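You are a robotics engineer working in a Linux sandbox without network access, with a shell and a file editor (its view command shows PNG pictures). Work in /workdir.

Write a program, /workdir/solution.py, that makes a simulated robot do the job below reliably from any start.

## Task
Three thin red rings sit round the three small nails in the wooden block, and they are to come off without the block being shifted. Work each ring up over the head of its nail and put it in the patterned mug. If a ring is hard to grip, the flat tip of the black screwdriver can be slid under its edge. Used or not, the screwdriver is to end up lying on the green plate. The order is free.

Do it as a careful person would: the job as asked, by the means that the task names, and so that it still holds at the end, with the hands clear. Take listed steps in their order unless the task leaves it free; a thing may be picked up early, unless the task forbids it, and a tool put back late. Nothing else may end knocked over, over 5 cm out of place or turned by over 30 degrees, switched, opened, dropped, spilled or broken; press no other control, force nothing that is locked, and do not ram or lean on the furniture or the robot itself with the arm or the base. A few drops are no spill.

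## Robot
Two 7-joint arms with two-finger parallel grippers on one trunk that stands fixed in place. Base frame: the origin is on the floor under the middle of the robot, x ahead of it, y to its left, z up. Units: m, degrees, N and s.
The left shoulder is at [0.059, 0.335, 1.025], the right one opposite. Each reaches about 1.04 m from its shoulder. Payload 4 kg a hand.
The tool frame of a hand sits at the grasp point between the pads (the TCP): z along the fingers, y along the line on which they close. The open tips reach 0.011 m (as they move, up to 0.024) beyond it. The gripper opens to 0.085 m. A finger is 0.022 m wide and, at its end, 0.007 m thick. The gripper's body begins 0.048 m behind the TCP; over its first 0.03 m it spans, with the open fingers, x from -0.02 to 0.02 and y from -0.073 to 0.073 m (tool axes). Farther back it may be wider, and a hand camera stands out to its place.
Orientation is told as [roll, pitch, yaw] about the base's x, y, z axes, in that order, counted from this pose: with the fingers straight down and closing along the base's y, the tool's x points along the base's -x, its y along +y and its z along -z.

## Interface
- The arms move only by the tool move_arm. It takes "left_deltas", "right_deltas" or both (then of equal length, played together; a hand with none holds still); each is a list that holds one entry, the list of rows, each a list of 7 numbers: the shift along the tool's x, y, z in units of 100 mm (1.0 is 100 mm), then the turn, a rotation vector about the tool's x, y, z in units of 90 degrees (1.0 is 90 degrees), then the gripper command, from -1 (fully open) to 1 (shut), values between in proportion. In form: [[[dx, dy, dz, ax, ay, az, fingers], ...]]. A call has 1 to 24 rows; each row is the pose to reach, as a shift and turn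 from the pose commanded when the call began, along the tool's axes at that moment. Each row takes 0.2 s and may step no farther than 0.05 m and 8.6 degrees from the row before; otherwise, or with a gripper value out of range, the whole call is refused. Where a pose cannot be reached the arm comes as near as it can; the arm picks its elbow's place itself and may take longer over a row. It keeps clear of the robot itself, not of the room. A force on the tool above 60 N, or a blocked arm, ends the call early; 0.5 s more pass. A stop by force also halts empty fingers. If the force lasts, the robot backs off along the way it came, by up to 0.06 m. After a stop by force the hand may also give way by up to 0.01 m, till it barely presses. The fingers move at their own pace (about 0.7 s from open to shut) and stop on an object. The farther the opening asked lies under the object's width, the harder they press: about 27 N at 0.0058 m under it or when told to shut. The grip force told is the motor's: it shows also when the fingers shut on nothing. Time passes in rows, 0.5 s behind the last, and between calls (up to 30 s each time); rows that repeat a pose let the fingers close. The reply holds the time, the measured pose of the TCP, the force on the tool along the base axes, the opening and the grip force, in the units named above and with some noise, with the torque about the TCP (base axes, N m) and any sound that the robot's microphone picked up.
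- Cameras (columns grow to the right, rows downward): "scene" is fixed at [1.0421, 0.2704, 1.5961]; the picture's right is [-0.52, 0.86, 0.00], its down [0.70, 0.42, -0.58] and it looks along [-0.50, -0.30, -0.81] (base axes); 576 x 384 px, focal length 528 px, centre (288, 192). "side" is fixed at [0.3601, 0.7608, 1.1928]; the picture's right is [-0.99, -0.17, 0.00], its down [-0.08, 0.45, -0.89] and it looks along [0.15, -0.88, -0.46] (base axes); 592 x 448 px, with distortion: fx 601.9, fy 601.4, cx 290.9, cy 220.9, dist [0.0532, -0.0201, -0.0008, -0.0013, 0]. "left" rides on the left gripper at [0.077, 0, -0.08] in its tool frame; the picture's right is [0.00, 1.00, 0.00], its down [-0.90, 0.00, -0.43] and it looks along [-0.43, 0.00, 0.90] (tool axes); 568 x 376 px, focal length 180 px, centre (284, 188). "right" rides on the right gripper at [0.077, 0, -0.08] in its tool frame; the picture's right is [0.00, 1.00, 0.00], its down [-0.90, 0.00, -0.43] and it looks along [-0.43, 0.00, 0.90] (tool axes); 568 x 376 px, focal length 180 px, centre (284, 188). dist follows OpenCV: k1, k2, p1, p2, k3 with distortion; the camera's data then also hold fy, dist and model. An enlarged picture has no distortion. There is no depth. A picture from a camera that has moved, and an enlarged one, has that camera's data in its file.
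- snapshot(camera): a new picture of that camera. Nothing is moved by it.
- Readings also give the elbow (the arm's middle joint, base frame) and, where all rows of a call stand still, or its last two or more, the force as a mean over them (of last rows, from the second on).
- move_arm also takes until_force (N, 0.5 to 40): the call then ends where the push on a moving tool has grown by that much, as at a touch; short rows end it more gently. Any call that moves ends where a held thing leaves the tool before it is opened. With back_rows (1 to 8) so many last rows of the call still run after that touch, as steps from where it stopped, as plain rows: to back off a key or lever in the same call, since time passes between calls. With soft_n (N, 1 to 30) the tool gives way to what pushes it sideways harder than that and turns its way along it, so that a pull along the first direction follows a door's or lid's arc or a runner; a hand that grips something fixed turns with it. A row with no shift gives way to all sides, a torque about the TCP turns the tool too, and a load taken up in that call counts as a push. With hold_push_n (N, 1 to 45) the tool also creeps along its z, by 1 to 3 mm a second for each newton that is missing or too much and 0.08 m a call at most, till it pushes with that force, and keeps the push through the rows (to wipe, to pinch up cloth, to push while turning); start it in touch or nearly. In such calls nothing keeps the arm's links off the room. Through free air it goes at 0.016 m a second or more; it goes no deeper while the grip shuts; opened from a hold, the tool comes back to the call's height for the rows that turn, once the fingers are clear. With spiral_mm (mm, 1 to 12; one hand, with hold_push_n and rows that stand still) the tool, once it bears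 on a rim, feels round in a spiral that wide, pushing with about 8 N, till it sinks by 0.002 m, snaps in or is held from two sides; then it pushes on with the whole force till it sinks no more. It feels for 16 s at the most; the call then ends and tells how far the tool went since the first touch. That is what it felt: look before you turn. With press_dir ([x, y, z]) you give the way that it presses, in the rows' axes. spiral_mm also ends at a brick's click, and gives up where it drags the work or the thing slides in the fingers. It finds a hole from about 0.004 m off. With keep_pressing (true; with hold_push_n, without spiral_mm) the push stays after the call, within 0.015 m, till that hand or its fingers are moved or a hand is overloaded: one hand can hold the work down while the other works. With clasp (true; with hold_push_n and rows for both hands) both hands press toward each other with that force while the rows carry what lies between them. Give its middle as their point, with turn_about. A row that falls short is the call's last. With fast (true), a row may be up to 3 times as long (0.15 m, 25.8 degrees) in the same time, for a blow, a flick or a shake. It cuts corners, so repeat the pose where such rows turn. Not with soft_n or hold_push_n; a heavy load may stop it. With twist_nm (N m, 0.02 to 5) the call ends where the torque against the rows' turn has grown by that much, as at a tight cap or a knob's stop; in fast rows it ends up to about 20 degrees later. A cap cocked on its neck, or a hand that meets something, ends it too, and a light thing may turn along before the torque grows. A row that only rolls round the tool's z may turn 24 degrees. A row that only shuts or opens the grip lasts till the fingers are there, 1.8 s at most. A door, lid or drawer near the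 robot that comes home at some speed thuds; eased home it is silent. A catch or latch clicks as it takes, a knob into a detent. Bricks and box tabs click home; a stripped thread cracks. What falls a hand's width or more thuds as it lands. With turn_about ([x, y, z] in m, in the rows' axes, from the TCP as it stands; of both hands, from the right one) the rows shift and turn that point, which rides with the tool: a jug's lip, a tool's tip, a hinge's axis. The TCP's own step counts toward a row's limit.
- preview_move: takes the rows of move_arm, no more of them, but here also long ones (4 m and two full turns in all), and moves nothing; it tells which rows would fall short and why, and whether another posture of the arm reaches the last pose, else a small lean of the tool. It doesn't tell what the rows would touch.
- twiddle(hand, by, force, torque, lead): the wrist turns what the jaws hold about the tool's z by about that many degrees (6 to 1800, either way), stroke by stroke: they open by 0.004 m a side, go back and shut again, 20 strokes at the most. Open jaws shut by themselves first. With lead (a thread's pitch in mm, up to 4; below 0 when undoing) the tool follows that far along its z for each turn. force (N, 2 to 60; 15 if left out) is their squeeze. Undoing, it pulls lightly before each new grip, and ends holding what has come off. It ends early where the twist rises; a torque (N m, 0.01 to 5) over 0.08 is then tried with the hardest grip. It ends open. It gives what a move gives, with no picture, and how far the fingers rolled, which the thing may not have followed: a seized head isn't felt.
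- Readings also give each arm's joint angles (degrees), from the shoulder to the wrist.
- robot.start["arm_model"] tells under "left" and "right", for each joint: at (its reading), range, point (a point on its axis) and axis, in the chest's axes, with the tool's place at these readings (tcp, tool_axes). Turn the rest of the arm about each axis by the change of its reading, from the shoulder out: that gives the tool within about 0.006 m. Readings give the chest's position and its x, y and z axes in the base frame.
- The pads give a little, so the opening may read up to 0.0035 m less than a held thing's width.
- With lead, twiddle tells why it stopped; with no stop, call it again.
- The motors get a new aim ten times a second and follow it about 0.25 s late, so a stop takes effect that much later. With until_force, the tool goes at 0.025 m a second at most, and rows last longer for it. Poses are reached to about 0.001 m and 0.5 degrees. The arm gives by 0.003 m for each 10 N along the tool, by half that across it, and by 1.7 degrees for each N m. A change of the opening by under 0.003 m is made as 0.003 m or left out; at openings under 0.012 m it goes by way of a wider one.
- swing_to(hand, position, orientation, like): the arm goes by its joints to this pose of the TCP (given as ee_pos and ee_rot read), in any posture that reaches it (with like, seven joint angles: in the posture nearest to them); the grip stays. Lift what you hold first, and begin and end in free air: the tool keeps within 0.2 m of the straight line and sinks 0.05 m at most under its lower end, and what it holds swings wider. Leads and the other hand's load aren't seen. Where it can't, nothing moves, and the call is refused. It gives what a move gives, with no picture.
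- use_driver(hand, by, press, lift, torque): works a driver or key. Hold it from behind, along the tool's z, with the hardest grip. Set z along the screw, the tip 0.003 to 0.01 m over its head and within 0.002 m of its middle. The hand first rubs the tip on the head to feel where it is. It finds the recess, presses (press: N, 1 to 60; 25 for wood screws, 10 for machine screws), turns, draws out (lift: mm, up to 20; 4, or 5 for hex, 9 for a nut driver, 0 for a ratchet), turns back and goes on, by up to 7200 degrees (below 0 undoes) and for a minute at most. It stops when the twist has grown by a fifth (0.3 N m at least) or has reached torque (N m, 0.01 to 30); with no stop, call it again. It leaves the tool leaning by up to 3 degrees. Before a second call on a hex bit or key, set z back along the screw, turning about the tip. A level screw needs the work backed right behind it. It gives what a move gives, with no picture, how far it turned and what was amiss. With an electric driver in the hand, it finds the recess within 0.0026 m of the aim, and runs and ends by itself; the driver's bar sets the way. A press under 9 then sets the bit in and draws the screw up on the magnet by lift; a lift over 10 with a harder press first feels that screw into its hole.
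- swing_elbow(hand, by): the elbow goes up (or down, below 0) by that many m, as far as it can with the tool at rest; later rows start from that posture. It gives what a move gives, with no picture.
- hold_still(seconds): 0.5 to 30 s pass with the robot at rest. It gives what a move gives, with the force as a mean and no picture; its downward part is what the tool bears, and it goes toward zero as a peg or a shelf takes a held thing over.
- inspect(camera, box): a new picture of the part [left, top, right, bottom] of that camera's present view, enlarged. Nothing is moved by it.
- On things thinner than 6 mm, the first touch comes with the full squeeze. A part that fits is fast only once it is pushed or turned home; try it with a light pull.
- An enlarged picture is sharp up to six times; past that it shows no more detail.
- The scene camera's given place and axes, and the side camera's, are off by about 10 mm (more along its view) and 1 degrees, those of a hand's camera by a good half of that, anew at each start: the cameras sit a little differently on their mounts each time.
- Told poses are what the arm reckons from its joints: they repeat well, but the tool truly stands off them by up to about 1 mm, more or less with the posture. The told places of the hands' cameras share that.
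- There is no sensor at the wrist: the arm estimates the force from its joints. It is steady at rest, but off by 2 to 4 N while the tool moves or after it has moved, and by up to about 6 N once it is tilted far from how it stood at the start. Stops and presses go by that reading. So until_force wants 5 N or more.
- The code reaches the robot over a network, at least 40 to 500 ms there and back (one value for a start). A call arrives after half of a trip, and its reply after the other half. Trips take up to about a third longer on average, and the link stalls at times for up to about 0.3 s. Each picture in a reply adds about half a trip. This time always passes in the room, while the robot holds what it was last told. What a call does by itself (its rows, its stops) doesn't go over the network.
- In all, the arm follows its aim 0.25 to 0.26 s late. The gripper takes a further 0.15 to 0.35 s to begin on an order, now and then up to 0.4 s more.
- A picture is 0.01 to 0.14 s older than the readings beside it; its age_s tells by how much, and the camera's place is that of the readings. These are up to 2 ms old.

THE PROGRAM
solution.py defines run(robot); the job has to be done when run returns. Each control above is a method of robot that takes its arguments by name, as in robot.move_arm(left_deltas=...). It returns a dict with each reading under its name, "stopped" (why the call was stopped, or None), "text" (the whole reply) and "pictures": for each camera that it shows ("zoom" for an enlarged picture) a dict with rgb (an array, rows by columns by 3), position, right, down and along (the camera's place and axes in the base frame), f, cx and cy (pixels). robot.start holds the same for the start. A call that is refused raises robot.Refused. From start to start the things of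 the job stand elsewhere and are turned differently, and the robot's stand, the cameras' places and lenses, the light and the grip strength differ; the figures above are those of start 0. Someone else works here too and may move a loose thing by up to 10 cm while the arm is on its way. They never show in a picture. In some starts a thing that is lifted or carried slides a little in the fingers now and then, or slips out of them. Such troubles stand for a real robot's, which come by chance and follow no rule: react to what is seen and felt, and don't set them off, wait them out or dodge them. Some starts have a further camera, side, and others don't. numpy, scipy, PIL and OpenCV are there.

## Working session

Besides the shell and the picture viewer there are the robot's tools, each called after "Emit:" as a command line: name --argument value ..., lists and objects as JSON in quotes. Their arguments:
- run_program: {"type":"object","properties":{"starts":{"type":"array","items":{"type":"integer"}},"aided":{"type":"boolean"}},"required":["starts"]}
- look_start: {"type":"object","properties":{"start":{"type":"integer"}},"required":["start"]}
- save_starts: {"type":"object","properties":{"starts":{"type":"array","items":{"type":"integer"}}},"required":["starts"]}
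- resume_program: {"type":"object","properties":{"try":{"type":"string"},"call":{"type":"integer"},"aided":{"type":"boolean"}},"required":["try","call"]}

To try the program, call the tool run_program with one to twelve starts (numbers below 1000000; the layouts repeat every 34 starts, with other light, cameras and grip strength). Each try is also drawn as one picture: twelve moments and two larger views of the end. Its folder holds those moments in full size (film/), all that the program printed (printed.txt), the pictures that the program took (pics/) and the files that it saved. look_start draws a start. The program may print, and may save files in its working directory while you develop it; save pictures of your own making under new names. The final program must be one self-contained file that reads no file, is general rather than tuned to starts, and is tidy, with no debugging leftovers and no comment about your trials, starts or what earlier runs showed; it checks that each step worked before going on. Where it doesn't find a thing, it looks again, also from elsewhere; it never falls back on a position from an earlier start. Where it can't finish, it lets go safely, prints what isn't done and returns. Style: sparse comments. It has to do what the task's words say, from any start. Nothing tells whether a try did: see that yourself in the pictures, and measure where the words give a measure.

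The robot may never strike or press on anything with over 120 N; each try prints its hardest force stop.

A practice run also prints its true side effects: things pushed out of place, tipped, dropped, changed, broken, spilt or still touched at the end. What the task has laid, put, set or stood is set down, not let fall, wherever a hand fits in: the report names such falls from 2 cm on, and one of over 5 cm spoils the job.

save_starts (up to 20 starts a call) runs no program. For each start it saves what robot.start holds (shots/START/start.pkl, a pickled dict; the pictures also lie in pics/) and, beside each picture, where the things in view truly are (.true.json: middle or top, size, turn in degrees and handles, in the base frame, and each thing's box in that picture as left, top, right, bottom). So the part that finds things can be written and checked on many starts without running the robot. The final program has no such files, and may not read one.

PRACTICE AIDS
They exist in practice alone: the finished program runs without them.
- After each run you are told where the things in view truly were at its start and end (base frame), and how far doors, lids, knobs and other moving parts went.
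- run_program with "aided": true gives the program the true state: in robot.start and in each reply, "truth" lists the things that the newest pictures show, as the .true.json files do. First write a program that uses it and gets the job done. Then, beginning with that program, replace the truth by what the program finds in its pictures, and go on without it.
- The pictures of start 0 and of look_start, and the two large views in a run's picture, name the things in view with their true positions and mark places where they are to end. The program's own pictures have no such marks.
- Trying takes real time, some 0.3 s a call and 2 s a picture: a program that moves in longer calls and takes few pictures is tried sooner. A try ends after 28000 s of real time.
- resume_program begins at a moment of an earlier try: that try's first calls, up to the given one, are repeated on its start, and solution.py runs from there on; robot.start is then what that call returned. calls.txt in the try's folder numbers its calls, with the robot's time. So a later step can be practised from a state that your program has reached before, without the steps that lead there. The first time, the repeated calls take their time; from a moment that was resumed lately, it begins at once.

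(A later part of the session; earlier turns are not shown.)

Emit:
run_program --starts '[2052,2053,2054,2055,2056,2057,2058,2059,2060,2061,2062]'

```text
start 2052: the program ran to its end; ended at 231 s after 178 calls; force stops 0; side effects: none; picture: runs/041_start2052/film.png
truly, at the start (base frame, m): hose washer middle [0.516, 0.134, 0.749], turned -135.0 degrees; mug middle [0.64, 0.203, 0.698], turned 99.0 degrees; hose washer middle [0.573, 0.078, 0.749], turned -135.0 degrees; hose washer middle [0.629, 0.021, 0.749], turned -90.0 degrees; flat screwdriver middle [0.501, 0.033, 0.673], turned 134.0 degrees; plate middle [0.799, -0.106, 0.669], turned -135.0 degrees; first nail middle [0.516, 0.134, 0.761], slid to 0.0 (shut 0.0, open 0.022); second nail middle [0.573, 0.078, 0.761], slid to 0.0 (shut 0.0, open 0.022); third nail middle [0.629, 0.021, 0.761], slid to 0.0 (shut 0.0, open 0.022); blocking with nails middle [0.573, 0.078, 0.702], turned -135.0 degrees; kettle lid middle [0.834, 0.416, 0.873], turned to -0.0 degrees (shut 0.0, open 82.0); kettle switch middle [0.724, 0.41, 0.696], turned to 0.0 degrees (shut 0.0, open 14.0)
truly, at the end (base frame, m): hose washer middle [0.637, 0.176, 0.669], turned -103.0 degrees; mug middle [0.641, 0.202, 0.698], turned 99.0 degrees; hose washer middle [0.643, 0.185, 0.666], turned -126.0 degrees; hose washer middle [0.646, 0.193, 0.67], turned -64.0 degrees; flat screwdriver middle [0.802, -0.109, 0.688], turned -33.0 degrees; plate middle [0.8, -0.106, 0.669], turned -136.0 degrees; first nail middle [0.516, 0.135, 0.761], slid to 0.0 (shut 0.0, open 0.022); second nail middle [0.573, 0.078, 0.761], slid to 0.0 (shut 0.0, open 0.022)
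truly, parts that move: first nail slides from 0 (shut) to 22 (open) mm: 0 at the start, 0 to 0 on the way, 0 at the end; second nail slides from 0 (shut) to 22 (open) mm: 0 at the start, 0 to 0 on the way, 0 at the end; third nail slides from 0 (shut) to 22 (open) mm: 0 at the start, 0 to 0 on the way, 0 at the end; kettle lid turns from 0 (shut) to 82 (open) degrees: -0 at the start, -0 to -0 on the way, -0 at the end; kettle switch turns from 0 (shut) to 14 (open) degrees: 0 at the start, 0 to 0 on the way, 0 at the end; microwave time dial turns from 0 (shut) to 330 (open) degrees: -0 at the start, -0 to -0 on the way, -0 at the end

start 2053: the program ran to its end; ended at 216 s after 169 calls; force stops 0; side effects: none; picture: runs/041_start2053/film.png
truly, at the start (base frame, m): hose washer middle [0.481, 0.099, 0.749], turned -135.0 degrees; mug middle [0.715, 0.083, 0.698], turned 69.0 degrees; hose washer middle [0.537, 0.042, 0.749], turned -135.0 degrees; hose washer middle [0.594, -0.014, 0.749], turned -90.0 degrees; flat screwdriver middle [0.434, -0.037, 0.673], turned -50.0 degrees; plate middle [0.776, -0.187, 0.669], turned 129.0 degrees; first nail middle [0.481, 0.099, 0.761], slid to 0.0 (shut 0.0, open 0.022); second nail middle [0.537, 0.042, 0.761], slid to 0.0 (shut 0.0, open 0.022); third nail middle [0.594, -0.014, 0.761], slid to 0.0 (shut 0.0, open 0.022); kettle lid middle [0.799, 0.381, 0.873], turned to -0.0 degrees (shut 0.0, open 82.0); blocking with nails middle [0.537, 0.042, 0.702], turned -135.0 degrees; kettle switch middle [0.689, 0.375, 0.696], turned to 0.0 degrees (shut 0.0, open 14.0); kettle middle [0.786, 0.355, 0.772], turned -115.0 degrees
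truly, at the end (base frame, m): hose washer middle [0.71, 0.067, 0.673], turned -130.0 degrees; mug middle [0.714, 0.082, 0.698], turned 69.0 degrees; hose washer middle [0.709, 0.067, 0.669], turned -130.0 degrees; hose washer middle [0.71, 0.067, 0.666], turned -108.0 degrees; flat screwdriver middle [0.791, -0.186, 0.687], turned 0.0 degrees; plate middle [0.778, -0.185, 0.669], turned 128.0 degrees; first nail middle [0.481, 0.099, 0.761], slid to 0.0 (shut 0.0, open 0.022); second nail middle [0.537, 0.043, 0.761], slid to -0.0 (shut 0.0, open 0.022); kettle lid middle [0.799, 0.381, 0.873], turned to -0.0 degrees (shut 0.0, open 82.0)
truly, parts that move: first nail slides from 0 (shut) to 22 (open) mm: 0 at the start, 0 to 0 on the way, 0 at the end; second nail slides from 0 (shut) to 22 (open) mm: 0 at the start, 0 to 0 on the way, -0 at the end; third nail slides from 0 (shut) to 22 (open) mm: 0 at the start, 0 to 0 on the way, 0 at the end; kettle lid turns from 0 (shut) to 82 (open) degrees: -0 at the start, -0 to -0 on the way, -0 at the end; kettle switch turns from 0 (shut) to 14 (open) degrees: 0 at the start, 0 to 0 on the way, 0 at the end; microwave time dial turns from 0 (shut) to 330 (open) degrees: -0 at the start, -0 to -0 on the way, -0 at the end

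start 2054: the program ran to its end; ended at 193 s after 158 calls; force stops 0; side effects: none; picture: runs/041_start2054/film.png
truly, at the start (base frame, m): hose washer middle [0.481, 0.099, 0.749], turned -135.0 degrees; mug middle [0.582, 0.216, 0.698], turned 124.0 degrees; hose washer middle [0.537, 0.043, 0.749], turned -135.0 degrees; hose washer middle [0.594, -0.014, 0.749], turned -90.0 degrees; flat screwdriver middle [0.483, -0.063, 0.673], turned -65.0 degrees; plate middle [0.796, -0.169, 0.669], turned -109.0 degrees; first nail middle [0.481, 0.099, 0.761], slid to 0.0 (shut 0.0, open 0.022); second nail middle [0.537, 0.043, 0.761], slid to 0.0 (shut 0.0, open 0.022); third nail middle [0.594, -0.014, 0.761], slid to 0.0 (shut 0.0, open 0.022); blocking with nails middle [0.537, 0.043, 0.702], turned -135.0 degrees; kettle lid middle [0.799, 0.381, 0.873], turned to -0.0 degrees (shut 0.0, open 82.0); kettle switch middle [0.689, 0.375, 0.696], turned to 0.0 degrees (shut 0.0, open 14.0); kettle middle [0.786, 0.356, 0.772], turned -115.0 degrees; plywood board middle [0.764, 0.127, 0.649], turned -135.0 degrees
truly, at the end (base frame, m): hose washer middle [0.591, 0.21, 0.666], turned 101.0 degrees; mug middle [0.581, 0.216, 0.698], turned 125.0 degrees; hose washer middle [0.591, 0.21, 0.669], turned -127.0 degrees; hose washer middle [0.604, 0.211, 0.671], turned -78.0 degrees; flat screwdriver middle [0.799, -0.177, 0.688], turned -59.0 degrees; plate middle [0.796, -0.169, 0.669], turned -110.0 degrees; first nail middle [0.481, 0.1, 0.761], slid to -0.0 (shut 0.0, open 0.022); second nail middle [0.537, 0.043, 0.761], slid to -0.0 (shut 0.0, open 0.022); kettle lid middle [0.798, 0.381, 0.873], turned to -0.0 degrees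 (shut 0.0, open 82.0)
truly, parts that move: first nail slides from 0 (shut) to 22 (open) mm: 0 at the start, 0 to 0 on the way, -0 at the end; second nail slides from 0 (shut) to 22 (open) mm: 0 at the start, 0 to 0 on the way, -0 at the end; third nail slides from 0 (shut) to 22 (open) mm: 0 at the start, 0 to 0 on the way, 0 at the end; kettle lid turns from 0 (shut) to 82 (open) degrees: -0 at the start, -0 to -0 on the way, -0 at the end; kettle switch turns from 0 (shut) to 14 (open) degrees: 0 at the start, 0 to 0 on the way, 0 at the end; microwave time dial turns from 0 (shut) to 330 (open) degrees: -0 at the start, -0 to -0 on the way, -0 at the end

start 2055: the program ran to its end; ended at 194 s after 168 calls; force stops 0; side effects: none; picture: runs/041_start2055/film.png
truly, at the start (base frame, m): hose washer middle [0.516, 0.134, 0.749], turned -135.0 degrees; mug middle [0.769, 0.148, 0.698], turned 64.0 degrees; hose washer middle [0.573, 0.078, 0.749], turned -135.0 degrees; hose washer middle [0.629, 0.021, 0.749], turned -90.0 degrees; flat screwdriver middle [0.609, -0.132, 0.673], turned -44.0 degrees; plate middle [0.822, -0.13, 0.669], turned -45.0 degrees; first nail middle [0.516, 0.134, 0.761], slid to 0.0 (shut 0.0, open 0.022); second nail middle [0.573, 0.078, 0.761], slid to 0.0 (shut 0.0, open 0.022); third nail middle [0.629, 0.021, 0.761], slid to 0.0 (shut 0.0, open 0.022); blocking with nails middle [0.573, 0.078, 0.702], turned -135.0 degrees; kettle lid middle [0.834, 0.416, 0.873], turned to -0.0 degrees (shut 0.0, open 82.0); kettle switch middle [0.724, 0.41, 0.696], turned to 0.0 degrees (shut 0.0, open 14.0); plywood board middle [0.799, 0.163, 0.649], turned -135.0 degrees; kettle middle [0.822, 0.391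, 0.772], turned -115.0 degrees
truly, at the end (base frame, m): hose washer middle [0.764, 0.133, 0.673], turned -128.0 degrees; mug middle [0.769, 0.148, 0.698], turned 64.0 degrees; hose washer middle [0.764, 0.134, 0.669], turned -121.0 degrees; hose washer middle [0.766, 0.135, 0.666], turned -89.0 degrees; flat screwdriver middle [0.826, -0.115, 0.687], turned 75.0 degrees; plate middle [0.82, -0.13, 0.669], turned -47.0 degrees; first nail middle [0.516, 0.135, 0.761], slid to -0.0 (shut 0.0, open 0.022); second nail middle [0.573, 0.078, 0.761], slid to -0.0 (shut 0.0, open 0.022)
truly, parts that move: first nail slides from 0 (shut) to 22 (open) mm: 0 at the start, 0 to 0 on the way, -0 at the end; second nail slides from 0 (shut) to 22 (open) mm: 0 at the start, 0 to 0 on the way, -0 at the end; third nail slides from 0 (shut) to 22 (open) mm: 0 at the start, 0 to 0 on the way, -0 at the end; kettle lid turns from 0 (shut) to 82 (open) degrees: -0 at the start, -0 to -0 on the way, -0 at the end; kettle switch turns from 0 (shut) to 14 (open) degrees: 0 at the start, 0 to 0 on the way, 0 at the end; microwave time dial turns from 0 (shut) to 330 (open) degrees: -0 at the start, -0 to -0 on the way, -0 at the end

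start 2056: the program ran to its end; ended at 225 s after 172 calls; force stops 0; side effects: none; picture: runs/041_start2056/film.png
truly, at the start (base frame, m): hose washer middle [0.516, 0.064, 0.749], turned -135.0 degrees; mug middle [0.567, 0.23, 0.698], turned -3.0 degrees; hose washer middle [0.573, 0.007, 0.749], turned -135.0 degrees; hose washer middle [0.629, -0.049, 0.749], turned -90.0 degrees; flat screwdriver middle [0.501, -0.054, 0.673], turned -51.0 degrees; plate middle [0.829, -0.185, 0.669], turned 136.0 degrees; first nail middle [0.516, 0.064, 0.761], slid to 0.0 (shut 0.0, open 0.022); third nail middle [0.629, -0.049, 0.761], slid to 0.0 (shut 0.0, open 0.022); second nail middle [0.573, 0.007, 0.761], slid to 0.0 (shut 0.0, open 0.022); kettle lid middle [0.834, 0.345, 0.873], turned to -0.0 degrees (shut 0.0, open 82.0); blocking with nails middle [0.573, 0.007, 0.702], turned -135.0 degrees; kettle switch middle [0.724, 0.339, 0.696], turned to 0.0 degrees (shut 0.0, open 14.0); kettle middle [0.822, 0.32, 0.772], turned -115.0 degrees
truly, at the end (base frame, m): hose washer middle [0.551, 0.228, 0.666], turned -148.0 degrees; mug middle [0.567, 0.23, 0.698], turned -4.0 degrees; hose washer middle [0.551, 0.232, 0.669], turned -116.0 degrees; hose washer middle [0.553, 0.231, 0.673], turned -70.0 degrees; flat screwdriver middle [0.839, -0.171, 0.687], turned 77.0 degrees; plate middle [0.829, -0.186, 0.669], turned 136.0 degrees; first nail middle [0.516, 0.064, 0.761], slid to 0.0 (shut 0.0, open 0.022); takeout box middle [0.29, 0.658, 0.76], turned -45.0 degrees
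truly, parts that move: first nail slides from 0 (shut) to 22 (open) mm: 0 at the start, 0 to 0 on the way, 0 at the end; third nail slides from 0 (shut) to 22 (open) mm: 0 at the start, 0 to 0 on the way, -0 at the end; second nail slides from 0 (shut) to 22 (open) mm: 0 at the start, 0 to 0 on the way, 0 at the end; kettle lid turns from 0 (shut) to 82 (open) degrees: -0 at the start, -0 to -0 on the way, -0 at the end; kettle switch turns from 0 (shut) to 14 (open) degrees: 0 at the start, 0 to 0 on the way, 0 at the end; microwave time dial turns from 0 (shut) to 330 (open) degrees: -0 at the start, -0 to -0 on the way, -0 at the end

start 2057: the program ran to its end; ended at 268 s after 194 calls; force stops 0; side effects: none; picture: runs/041_start2057/film.png
truly, at the start (base frame, m): hose washer middle [0.445, 0.134, 0.749], turned -135.0 degrees; mug middle [0.581, 0.25, 0.698], turned 9.0 degrees; hose washer middle [0.502, 0.078, 0.749], turned -135.0 degrees; hose washer middle [0.559, 0.021, 0.749], turned -90.0 degrees; flat screwdriver middle [0.593, -0.203, 0.673], turned 136.0 degrees; plate middle [0.734, -0.068, 0.669], turned -131.0 degrees; first nail middle [0.445, 0.134, 0.761], slid to 0.0 (shut 0.0, open 0.022); second nail middle [0.502, 0.078, 0.761], slid to 0.0 (shut 0.0, open 0.022); third nail middle [0.559, 0.021, 0.761], slid to 0.0 (shut 0.0, open 0.022); blocking with nails middle [0.502, 0.078, 0.702], turned -135.0 degrees; kettle lid middle [0.763, 0.416, 0.873], turned to -0.0 degrees (shut 0.0, open 82.0); kettle switch middle [0.653, 0.41, 0.696], turned to 0.0 degrees (shut 0.0, open 14.0); plywood board middle [0.728, 0.163, 0.649], turned -135.0 degrees; kettle middle [0.751, 0.391, 0.772], turned -115.0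 degrees
truly, at the end (base frame, m): hose washer middle [0.567, 0.249, 0.666], turned -129.0 degrees; mug middle [0.581, 0.251, 0.698], turned 8.0 degrees; hose washer middle [0.565, 0.248, 0.669], turned -111.0 degrees; hose washer middle [0.565, 0.249, 0.673], turned -69.0 degrees; flat screwdriver middle [0.739, -0.054, 0.687], turned 75.0 degrees; plate middle [0.734, -0.068, 0.669], turned -131.0 degrees; first nail middle [0.445, 0.135, 0.761], slid to 0.0 (shut 0.0, open 0.022); second nail middle [0.502, 0.078, 0.761], slid to -0.0 (shut 0.0, open 0.022); kettle lid middle [0.763, 0.416, 0.873], turned to -0.0 degrees (shut 0.0, open 82.0); blocking with nails middle [0.502, 0.078, 0.702], turned -135.0 degrees; kettle switch middle [0.653, 0.41, 0.696], turned to 0.0 degrees (shut 0.0, open 14.0)
truly, parts that move: first nail slides from 0 (shut) to 22 (open) mm: 0 at the start, 0 to 0 on the way, 0 at the end; second nail slides from 0 (shut) to 22 (open) mm: 0 at the start, 0 to 0 on the way, -0 at the end; third nail slides from 0 (shut) to 22 (open) mm: 0 at the start, 0 to 0 on the way, -0 at the end; kettle lid turns from 0 (shut) to 82 (open) degrees: -0 at the start, -0 to -0 on the way, -0 at the end; kettle switch turns from 0 (shut) to 14 (open) degrees: 0 at the start, 0 to 0 on the way, 0 at the end
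Setback: the handle is not between the fingers.

start 2058: the program ran to its end; ended at 284 s after 199 calls; force stops 0; side effects: none; picture: runs/041_start2058/film.png
truly, at the start (base frame, m): hose washer middle [0.481, 0.099, 0.749], turned -135.0 degrees; mug middle [0.552, 0.189, 0.698], turned 65.0 degrees; hose washer middle [0.537, 0.043, 0.749], turned -135.0 degrees; hose washer middle [0.594, -0.014, 0.749], turned -90.0 degrees; flat screwdriver middle [0.509, -0.085, 0.673], turned -45.0 degrees; plate middle [0.764, -0.141, 0.669], turned -135.0 degrees; first nail middle [0.481, 0.099, 0.761], slid to 0.0 (shut 0.0, open 0.022); second nail middle [0.537, 0.043, 0.761], slid to 0.0 (shut 0.0, open 0.022); third nail middle [0.594, -0.014, 0.761], slid to 0.0 (shut 0.0, open 0.022); blocking with nails middle [0.537, 0.043, 0.702], turned -135.0 degrees; kettle lid middle [0.799, 0.381, 0.873], turned to -0.0 degrees (shut 0.0, open 82.0); kettle switch middle [0.689, 0.375, 0.696], turned to 0.0 degrees (shut 0.0, open 14.0); kettle middle [0.786, 0.356, 0.772], turned -115.0 degrees
truly, at the end (base frame, m): hose washer middle [0.547, 0.175, 0.666], turned -119.0 degrees; mug middle [0.552, 0.19, 0.698], turned 65.0 degrees; hose washer middle [0.546, 0.176, 0.669], turned -120.0 degrees; hose washer middle [0.538, 0.164, 0.671], turned -50.0 degrees; flat screwdriver middle [0.778, -0.146, 0.687], turned 2.0 degrees; plate middle [0.764, -0.139, 0.669], turned -136.0 degrees; first nail middle [0.481, 0.099, 0.761], slid to 0.0 (shut 0.0, open 0.022); second nail middle [0.537, 0.043, 0.761], slid to -0.0 (shut 0.0, open 0.022)
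truly, parts that move: first nail slides from 0 (shut) to 22 (open) mm: 0 at the start, 0 to 0 on the way, 0 at the end; second nail slides from 0 (shut) to 22 (open) mm: 0 at the start, 0 to 0 on the way, -0 at the end; third nail slides from 0 (shut) to 22 (open) mm: 0 at the start, 0 to 0 on the way, -0 at the end; kettle lid turns from 0 (shut) to 82 (open) degrees: -0 at the start, -0 to -0 on the way, -0 at the end; kettle switch turns from 0 (shut) to 14 (open) degrees: 0 at the start, 0 to 0 on the way, 0 at the end; microwave time dial turns from 0 (shut) to 330 (open) degrees: -0 at the start, -0 to -0 on the way, -0 at the end
Setback: the handle is not between the fingers.

start 2059: the program ran to its end; ended at 197 s after 169 calls; force stops 0; side effects: none; picture: runs/041_start2059/film.png
truly, at the start (base frame, m): hose washer middle [0.481, 0.099, 0.749], turned -135.0 degrees; mug middle [0.52, 0.299, 0.698], turned -129.0 degrees; hose washer middle [0.537, 0.043, 0.749], turned -135.0 degrees; hose washer middle [0.594, -0.014, 0.749], turned -90.0 degrees; flat screwdriver middle [0.499, -0.116, 0.673], turned 133.0 degrees; plate middle [0.763, -0.152, 0.669], turned -136.0 degrees; first nail middle [0.481, 0.099, 0.761], slid to 0.0 (shut 0.0, open 0.022); second nail middle [0.537, 0.043, 0.761], slid to 0.0 (shut 0.0, open 0.022); third nail middle [0.594, -0.014, 0.761], slid to 0.0 (shut 0.0, open 0.022); blocking with nails middle [0.537, 0.043, 0.702], turned -135.0 degrees; kettle lid middle [0.799, 0.381, 0.873], turned to -0.0 degrees (shut 0.0, open 82.0); kettle switch middle [0.689, 0.375, 0.696], turned to 0.0 degrees (shut 0.0, open 14.0); kettle middle [0.786, 0.356, 0.772], turned -115.0 degrees; plywood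 board middle [0.764, 0.127, 0.649], turned -135.0 degrees
truly, at the end (base frame, m): hose washer middle [0.531, 0.312, 0.666], turned -177.0 degrees; mug middle [0.521, 0.3, 0.698], turned -129.0 degrees; hose washer middle [0.53, 0.312, 0.669], turned -108.0 degrees; hose washer middle [0.531, 0.313, 0.673], turned -52.0 degrees; flat screwdriver middle [0.769, -0.147, 0.688], turned 59.0 degrees; plate middle [0.763, -0.151, 0.669], turned -136.0 degrees; first nail middle [0.481, 0.099, 0.761], slid to -0.0 (shut 0.0, open 0.022); second nail middle [0.538, 0.043, 0.761], slid to -0.0 (shut 0.0, open 0.022); kettle lid middle [0.798, 0.381, 0.873], turned to -0.0 degrees (shut 0.0, open 82.0)
truly, parts that move: first nail slides from 0 (shut) to 22 (open) mm: 0 at the start, 0 to 0 on the way, -0 at the end; second nail slides from 0 (shut) to 22 (open) mm: 0 at the start, 0 to 0 on the way, -0 at the end; third nail slides from 0 (shut) to 22 (open) mm: 0 at the start, 0 to 0 on the way, -0 at the end; kettle lid turns from 0 (shut) to 82 (open) degrees: -0 at the start, -0 to -0 on the way, -0 at the end; kettle switch turns from 0 (shut) to 14 (open) degrees: 0 at the start, 0 to 0 on the way, 0 at the end; microwave time dial turns from 0 (shut) to 330 (open) degrees: -0 at the start, -0 to -0 on the way, -0 at the end

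start 2060: the program ran to its end; ended at 195 s after 175 calls; force stops 0; side effects: none; picture: runs/041_start2060/film.png
truly, at the start (base frame, m): hose washer middle [0.516, 0.064, 0.749], turned -135.0 degrees; mug middle [0.714, 0.143, 0.698], turned 36.0 degrees; hose washer middle [0.573, 0.007, 0.749], turned -135.0 degrees; hose washer middle [0.629, -0.049, 0.749], turned -90.0 degrees; flat screwdriver middle [0.467, -0.024, 0.673], turned 129.0 degrees; plate middle [0.774, -0.232, 0.669], turned 75.0 degrees; third nail middle [0.629, -0.049, 0.761], slid to 0.0 (shut 0.0, open 0.022); second nail middle [0.573, 0.007, 0.761], slid to 0.0 (shut 0.0, open 0.022); first nail middle [0.516, 0.064, 0.761], slid to 0.0 (shut 0.0, open 0.022); blocking with nails middle [0.573, 0.007, 0.702], turned -135.0 degrees; kettle lid middle [0.834, 0.345, 0.873], turned to -0.0 degrees (shut 0.0, open 82.0); kettle switch middle [0.724, 0.339, 0.696], turned to 0.0 degrees (shut 0.0, open 14.0)
truly, at the end (base frame, m): hose washer middle [0.701, 0.134, 0.673], turned -117.0 degrees; mug middle [0.713, 0.142, 0.698], turned 36.0 degrees; hose washer middle [0.701, 0.133, 0.666], turned -147.0 degrees; hose washer middle [0.7, 0.134, 0.669], turned -74.0 degrees; flat screwdriver middle [0.78, -0.228, 0.688], turned 46.0 degrees; plate middle [0.775, -0.233, 0.669], turned 75.0 degrees; first nail middle [0.516, 0.064, 0.761], slid to 0.0 (shut 0.0, open 0.022)
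truly, parts that move: third nail slides from 0 (shut) to 22 (open) mm: 0 at the start, 0 to 0 on the way, 0 at the end; second nail slides from 0 (shut) to 22 (open) mm: 0 at the start, 0 to 0 on the way, -0 at the end; first nail slides from 0 (shut) to 22 (open) mm: 0 at the start, 0 to 0 on the way, 0 at the end; kettle lid turns from 0 (shut) to 82 (open) degrees: -0 at the start, -0 to -0 on the way, -0 at the end; kettle switch turns from 0 (shut) to 14 (open) degrees: 0 at the start, 0 to 0 on the way, 0 at the end; microwave time dial turns from 0 (shut) to 330 (open) degrees: -0 at the start, -0 to -0 on the way, -0 at the end

start 2061: the program ran to its end; ended at 205 s after 169 calls; force stops 0; side effects: none; picture: runs/041_start2061/film.png
truly, at the start (base frame, m): hose washer middle [0.481, 0.028, 0.749], turned -135.0 degrees; mug middle [0.638, 0.068, 0.698], turned 101.0 degrees; hose washer middle [0.537, -0.028, 0.749], turned -135.0 degrees; hose washer middle [0.594, -0.085, 0.749], turned -90.0 degrees; flat screwdriver middle [0.479, -0.139, 0.673], turned 119.0 degrees; plate middle [0.747, -0.266, 0.669], turned 104.0 degrees; first nail middle [0.481, 0.028, 0.761], slid to 0.0 (shut 0.0, open 0.022); second nail middle [0.537, -0.028, 0.761], slid to 0.0 (shut 0.0, open 0.022); kettle lid middle [0.799, 0.31, 0.873], turned to -0.0 degrees (shut 0.0, open 82.0); third nail middle [0.594, -0.085, 0.761], slid to 0.0 (shut 0.0, open 0.022); blocking with nails middle [0.537, -0.028, 0.702], turned -135.0 degrees; kettle switch middle [0.689, 0.304, 0.696], turned to 0.0 degrees (shut 0.0, open 14.0); kettle middle [0.786, 0.285, 0.772], turned -115.0 degrees; plywood board middle [0.764, 0.057, 0.649], turned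 -135.0 degrees
truly, at the end (base frame, m): hose washer middle [0.64, 0.052, 0.673], turned -127.0 degrees; mug middle [0.638, 0.068, 0.698], turned 101.0 degrees; hose washer middle [0.641, 0.051, 0.666], turned -156.0 degrees; hose washer middle [0.64, 0.054, 0.669], turned -90.0 degrees; flat screwdriver middle [0.75, -0.262, 0.688], turned 59.0 degrees; plate middle [0.747, -0.265, 0.669], turned 103.0 degrees; takeout box middle [0.254, 0.622, 0.76], turned -45.0 degrees; first nail middle [0.481, 0.029, 0.761], slid to 0.0 (shut 0.0, open 0.022); third nail middle [0.594, -0.084, 0.761], slid to -0.0 (shut 0.0, open 0.022); second nail middle [0.537, -0.028, 0.761], slid to 0.0 (shut 0.0, open 0.022); kettle lid middle [0.798, 0.31, 0.873], turned to -0.0 degrees (shut 0.0, open 82.0)
truly, parts that move: first nail slides from 0 (shut) to 22 (open) mm: 0 at the start, 0 to 0 on the way, 0 at the end; second nail slides from 0 (shut) to 22 (open) mm: 0 at the start, 0 to 0 on the way, 0 at the end; kettle lid turns from 0 (shut) to 82 (open) degrees: -0 at the start, -0 to -0 on the way, -0 at the end; third nail slides from 0 (shut) to 22 (open) mm: 0 at the start, 0 to 0 on the way, -0 at the end; kettle switch turns from 0 (shut) to 14 (open) degrees: 0 at the start, 0 to 0 on the way, 0 at the end; microwave time dial turns from 0 (shut) to 330 (open) degrees: -0 at the start, -0 to -0 on the way, -0 at the end

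start 2062: the program ran to its end; ended at 194 s after 165 calls; force stops 0; side effects: none; picture: runs/041_start2062/film.png
truly, at the start (base frame, m): hose washer middle [0.481, 0.028, 0.749], turned -135.0 degrees; mug middle [0.648, 0.105, 0.698], turned 168.0 degrees; hose washer middle [0.537, -0.028, 0.749], turned -135.0 degrees; hose washer middle [0.594, -0.085, 0.749], turned -90.0 degrees; flat screwdriver middle [0.471, -0.13, 0.673], turned 138.0 degrees; plate middle [0.775, -0.287, 0.669], turned 39.0 degrees; first nail middle [0.481, 0.028, 0.761], slid to 0.0 (shut 0.0, open 0.022); second nail middle [0.537, -0.028, 0.761], slid to 0.0 (shut 0.0, open 0.022); blocking with nails middle [0.537, -0.028, 0.702], turned -135.0 degrees; third nail middle [0.594, -0.085, 0.761], slid to 0.0 (shut 0.0, open 0.022); kettle lid middle [0.799, 0.31, 0.873], turned to -0.0 degrees (shut 0.0, open 82.0); kettle switch middle [0.689, 0.304, 0.696], turned to 0.0 degrees (shut 0.0, open 14.0); kettle middle [0.786, 0.285, 0.772], turned -115.0 degrees; plywood board middle [0.764, 0.057, 0.649], turned -135.0 degrees; kettle base middle [0.8, 0.313, 0.669], turned -115.0 degrees
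truly, at the end (base frame, m): hose washer middle [0.665, 0.105, 0.669], turned -129.0 degrees; mug middle [0.648, 0.105, 0.698], turned 168.0 degrees; hose washer middle [0.663, 0.101, 0.666], turned -173.0 degrees; hose washer middle [0.662, 0.105, 0.673], turned -71.0 degrees; flat screwdriver middle [0.783, -0.274, 0.687], turned 60.0 degrees; plate middle [0.774, -0.286, 0.669], turned 37.0 degrees; takeout box middle [0.254, 0.622, 0.76], turned -45.0 degrees; first nail middle [0.481, 0.029, 0.761], slid to 0.0 (shut 0.0, open 0.022); third nail middle [0.594, -0.084, 0.761], slid to -0.0 (shut 0.0, open 0.022); second nail middle [0.537, -0.028, 0.761], slid to 0.0 (shut 0.0, open 0.022); kettle lid middle [0.798, 0.31, 0.873], turned to -0.0 degrees (shut 0.0, open 82.0)
truly, parts that move: first nail slides from 0 (shut) to 22 (open) mm: 0 at the start, 0 to 0 on the way, 0 at the end; second nail slides from 0 (shut) to 22 (open) mm: 0 at the start, 0 to 0 on the way, 0 at the end; third nail slides from 0 (shut) to 22 (open) mm: 0 at the start, 0 to 0 on the way, -0 at the end; kettle lid turns from 0 (shut) to 82 (open) degrees: -0 at the start, -0 to -0 on the way, -0 at the end; kettle switch turns from 0 (shut) to 14 (open) degrees: 0 at the start, 0 to 0 on the way, 0 at the end; microwave time dial turns from 0 (shut) to 330 (open) degrees: -0 at the start, -0 to -0 on the way, -0 at the end
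```

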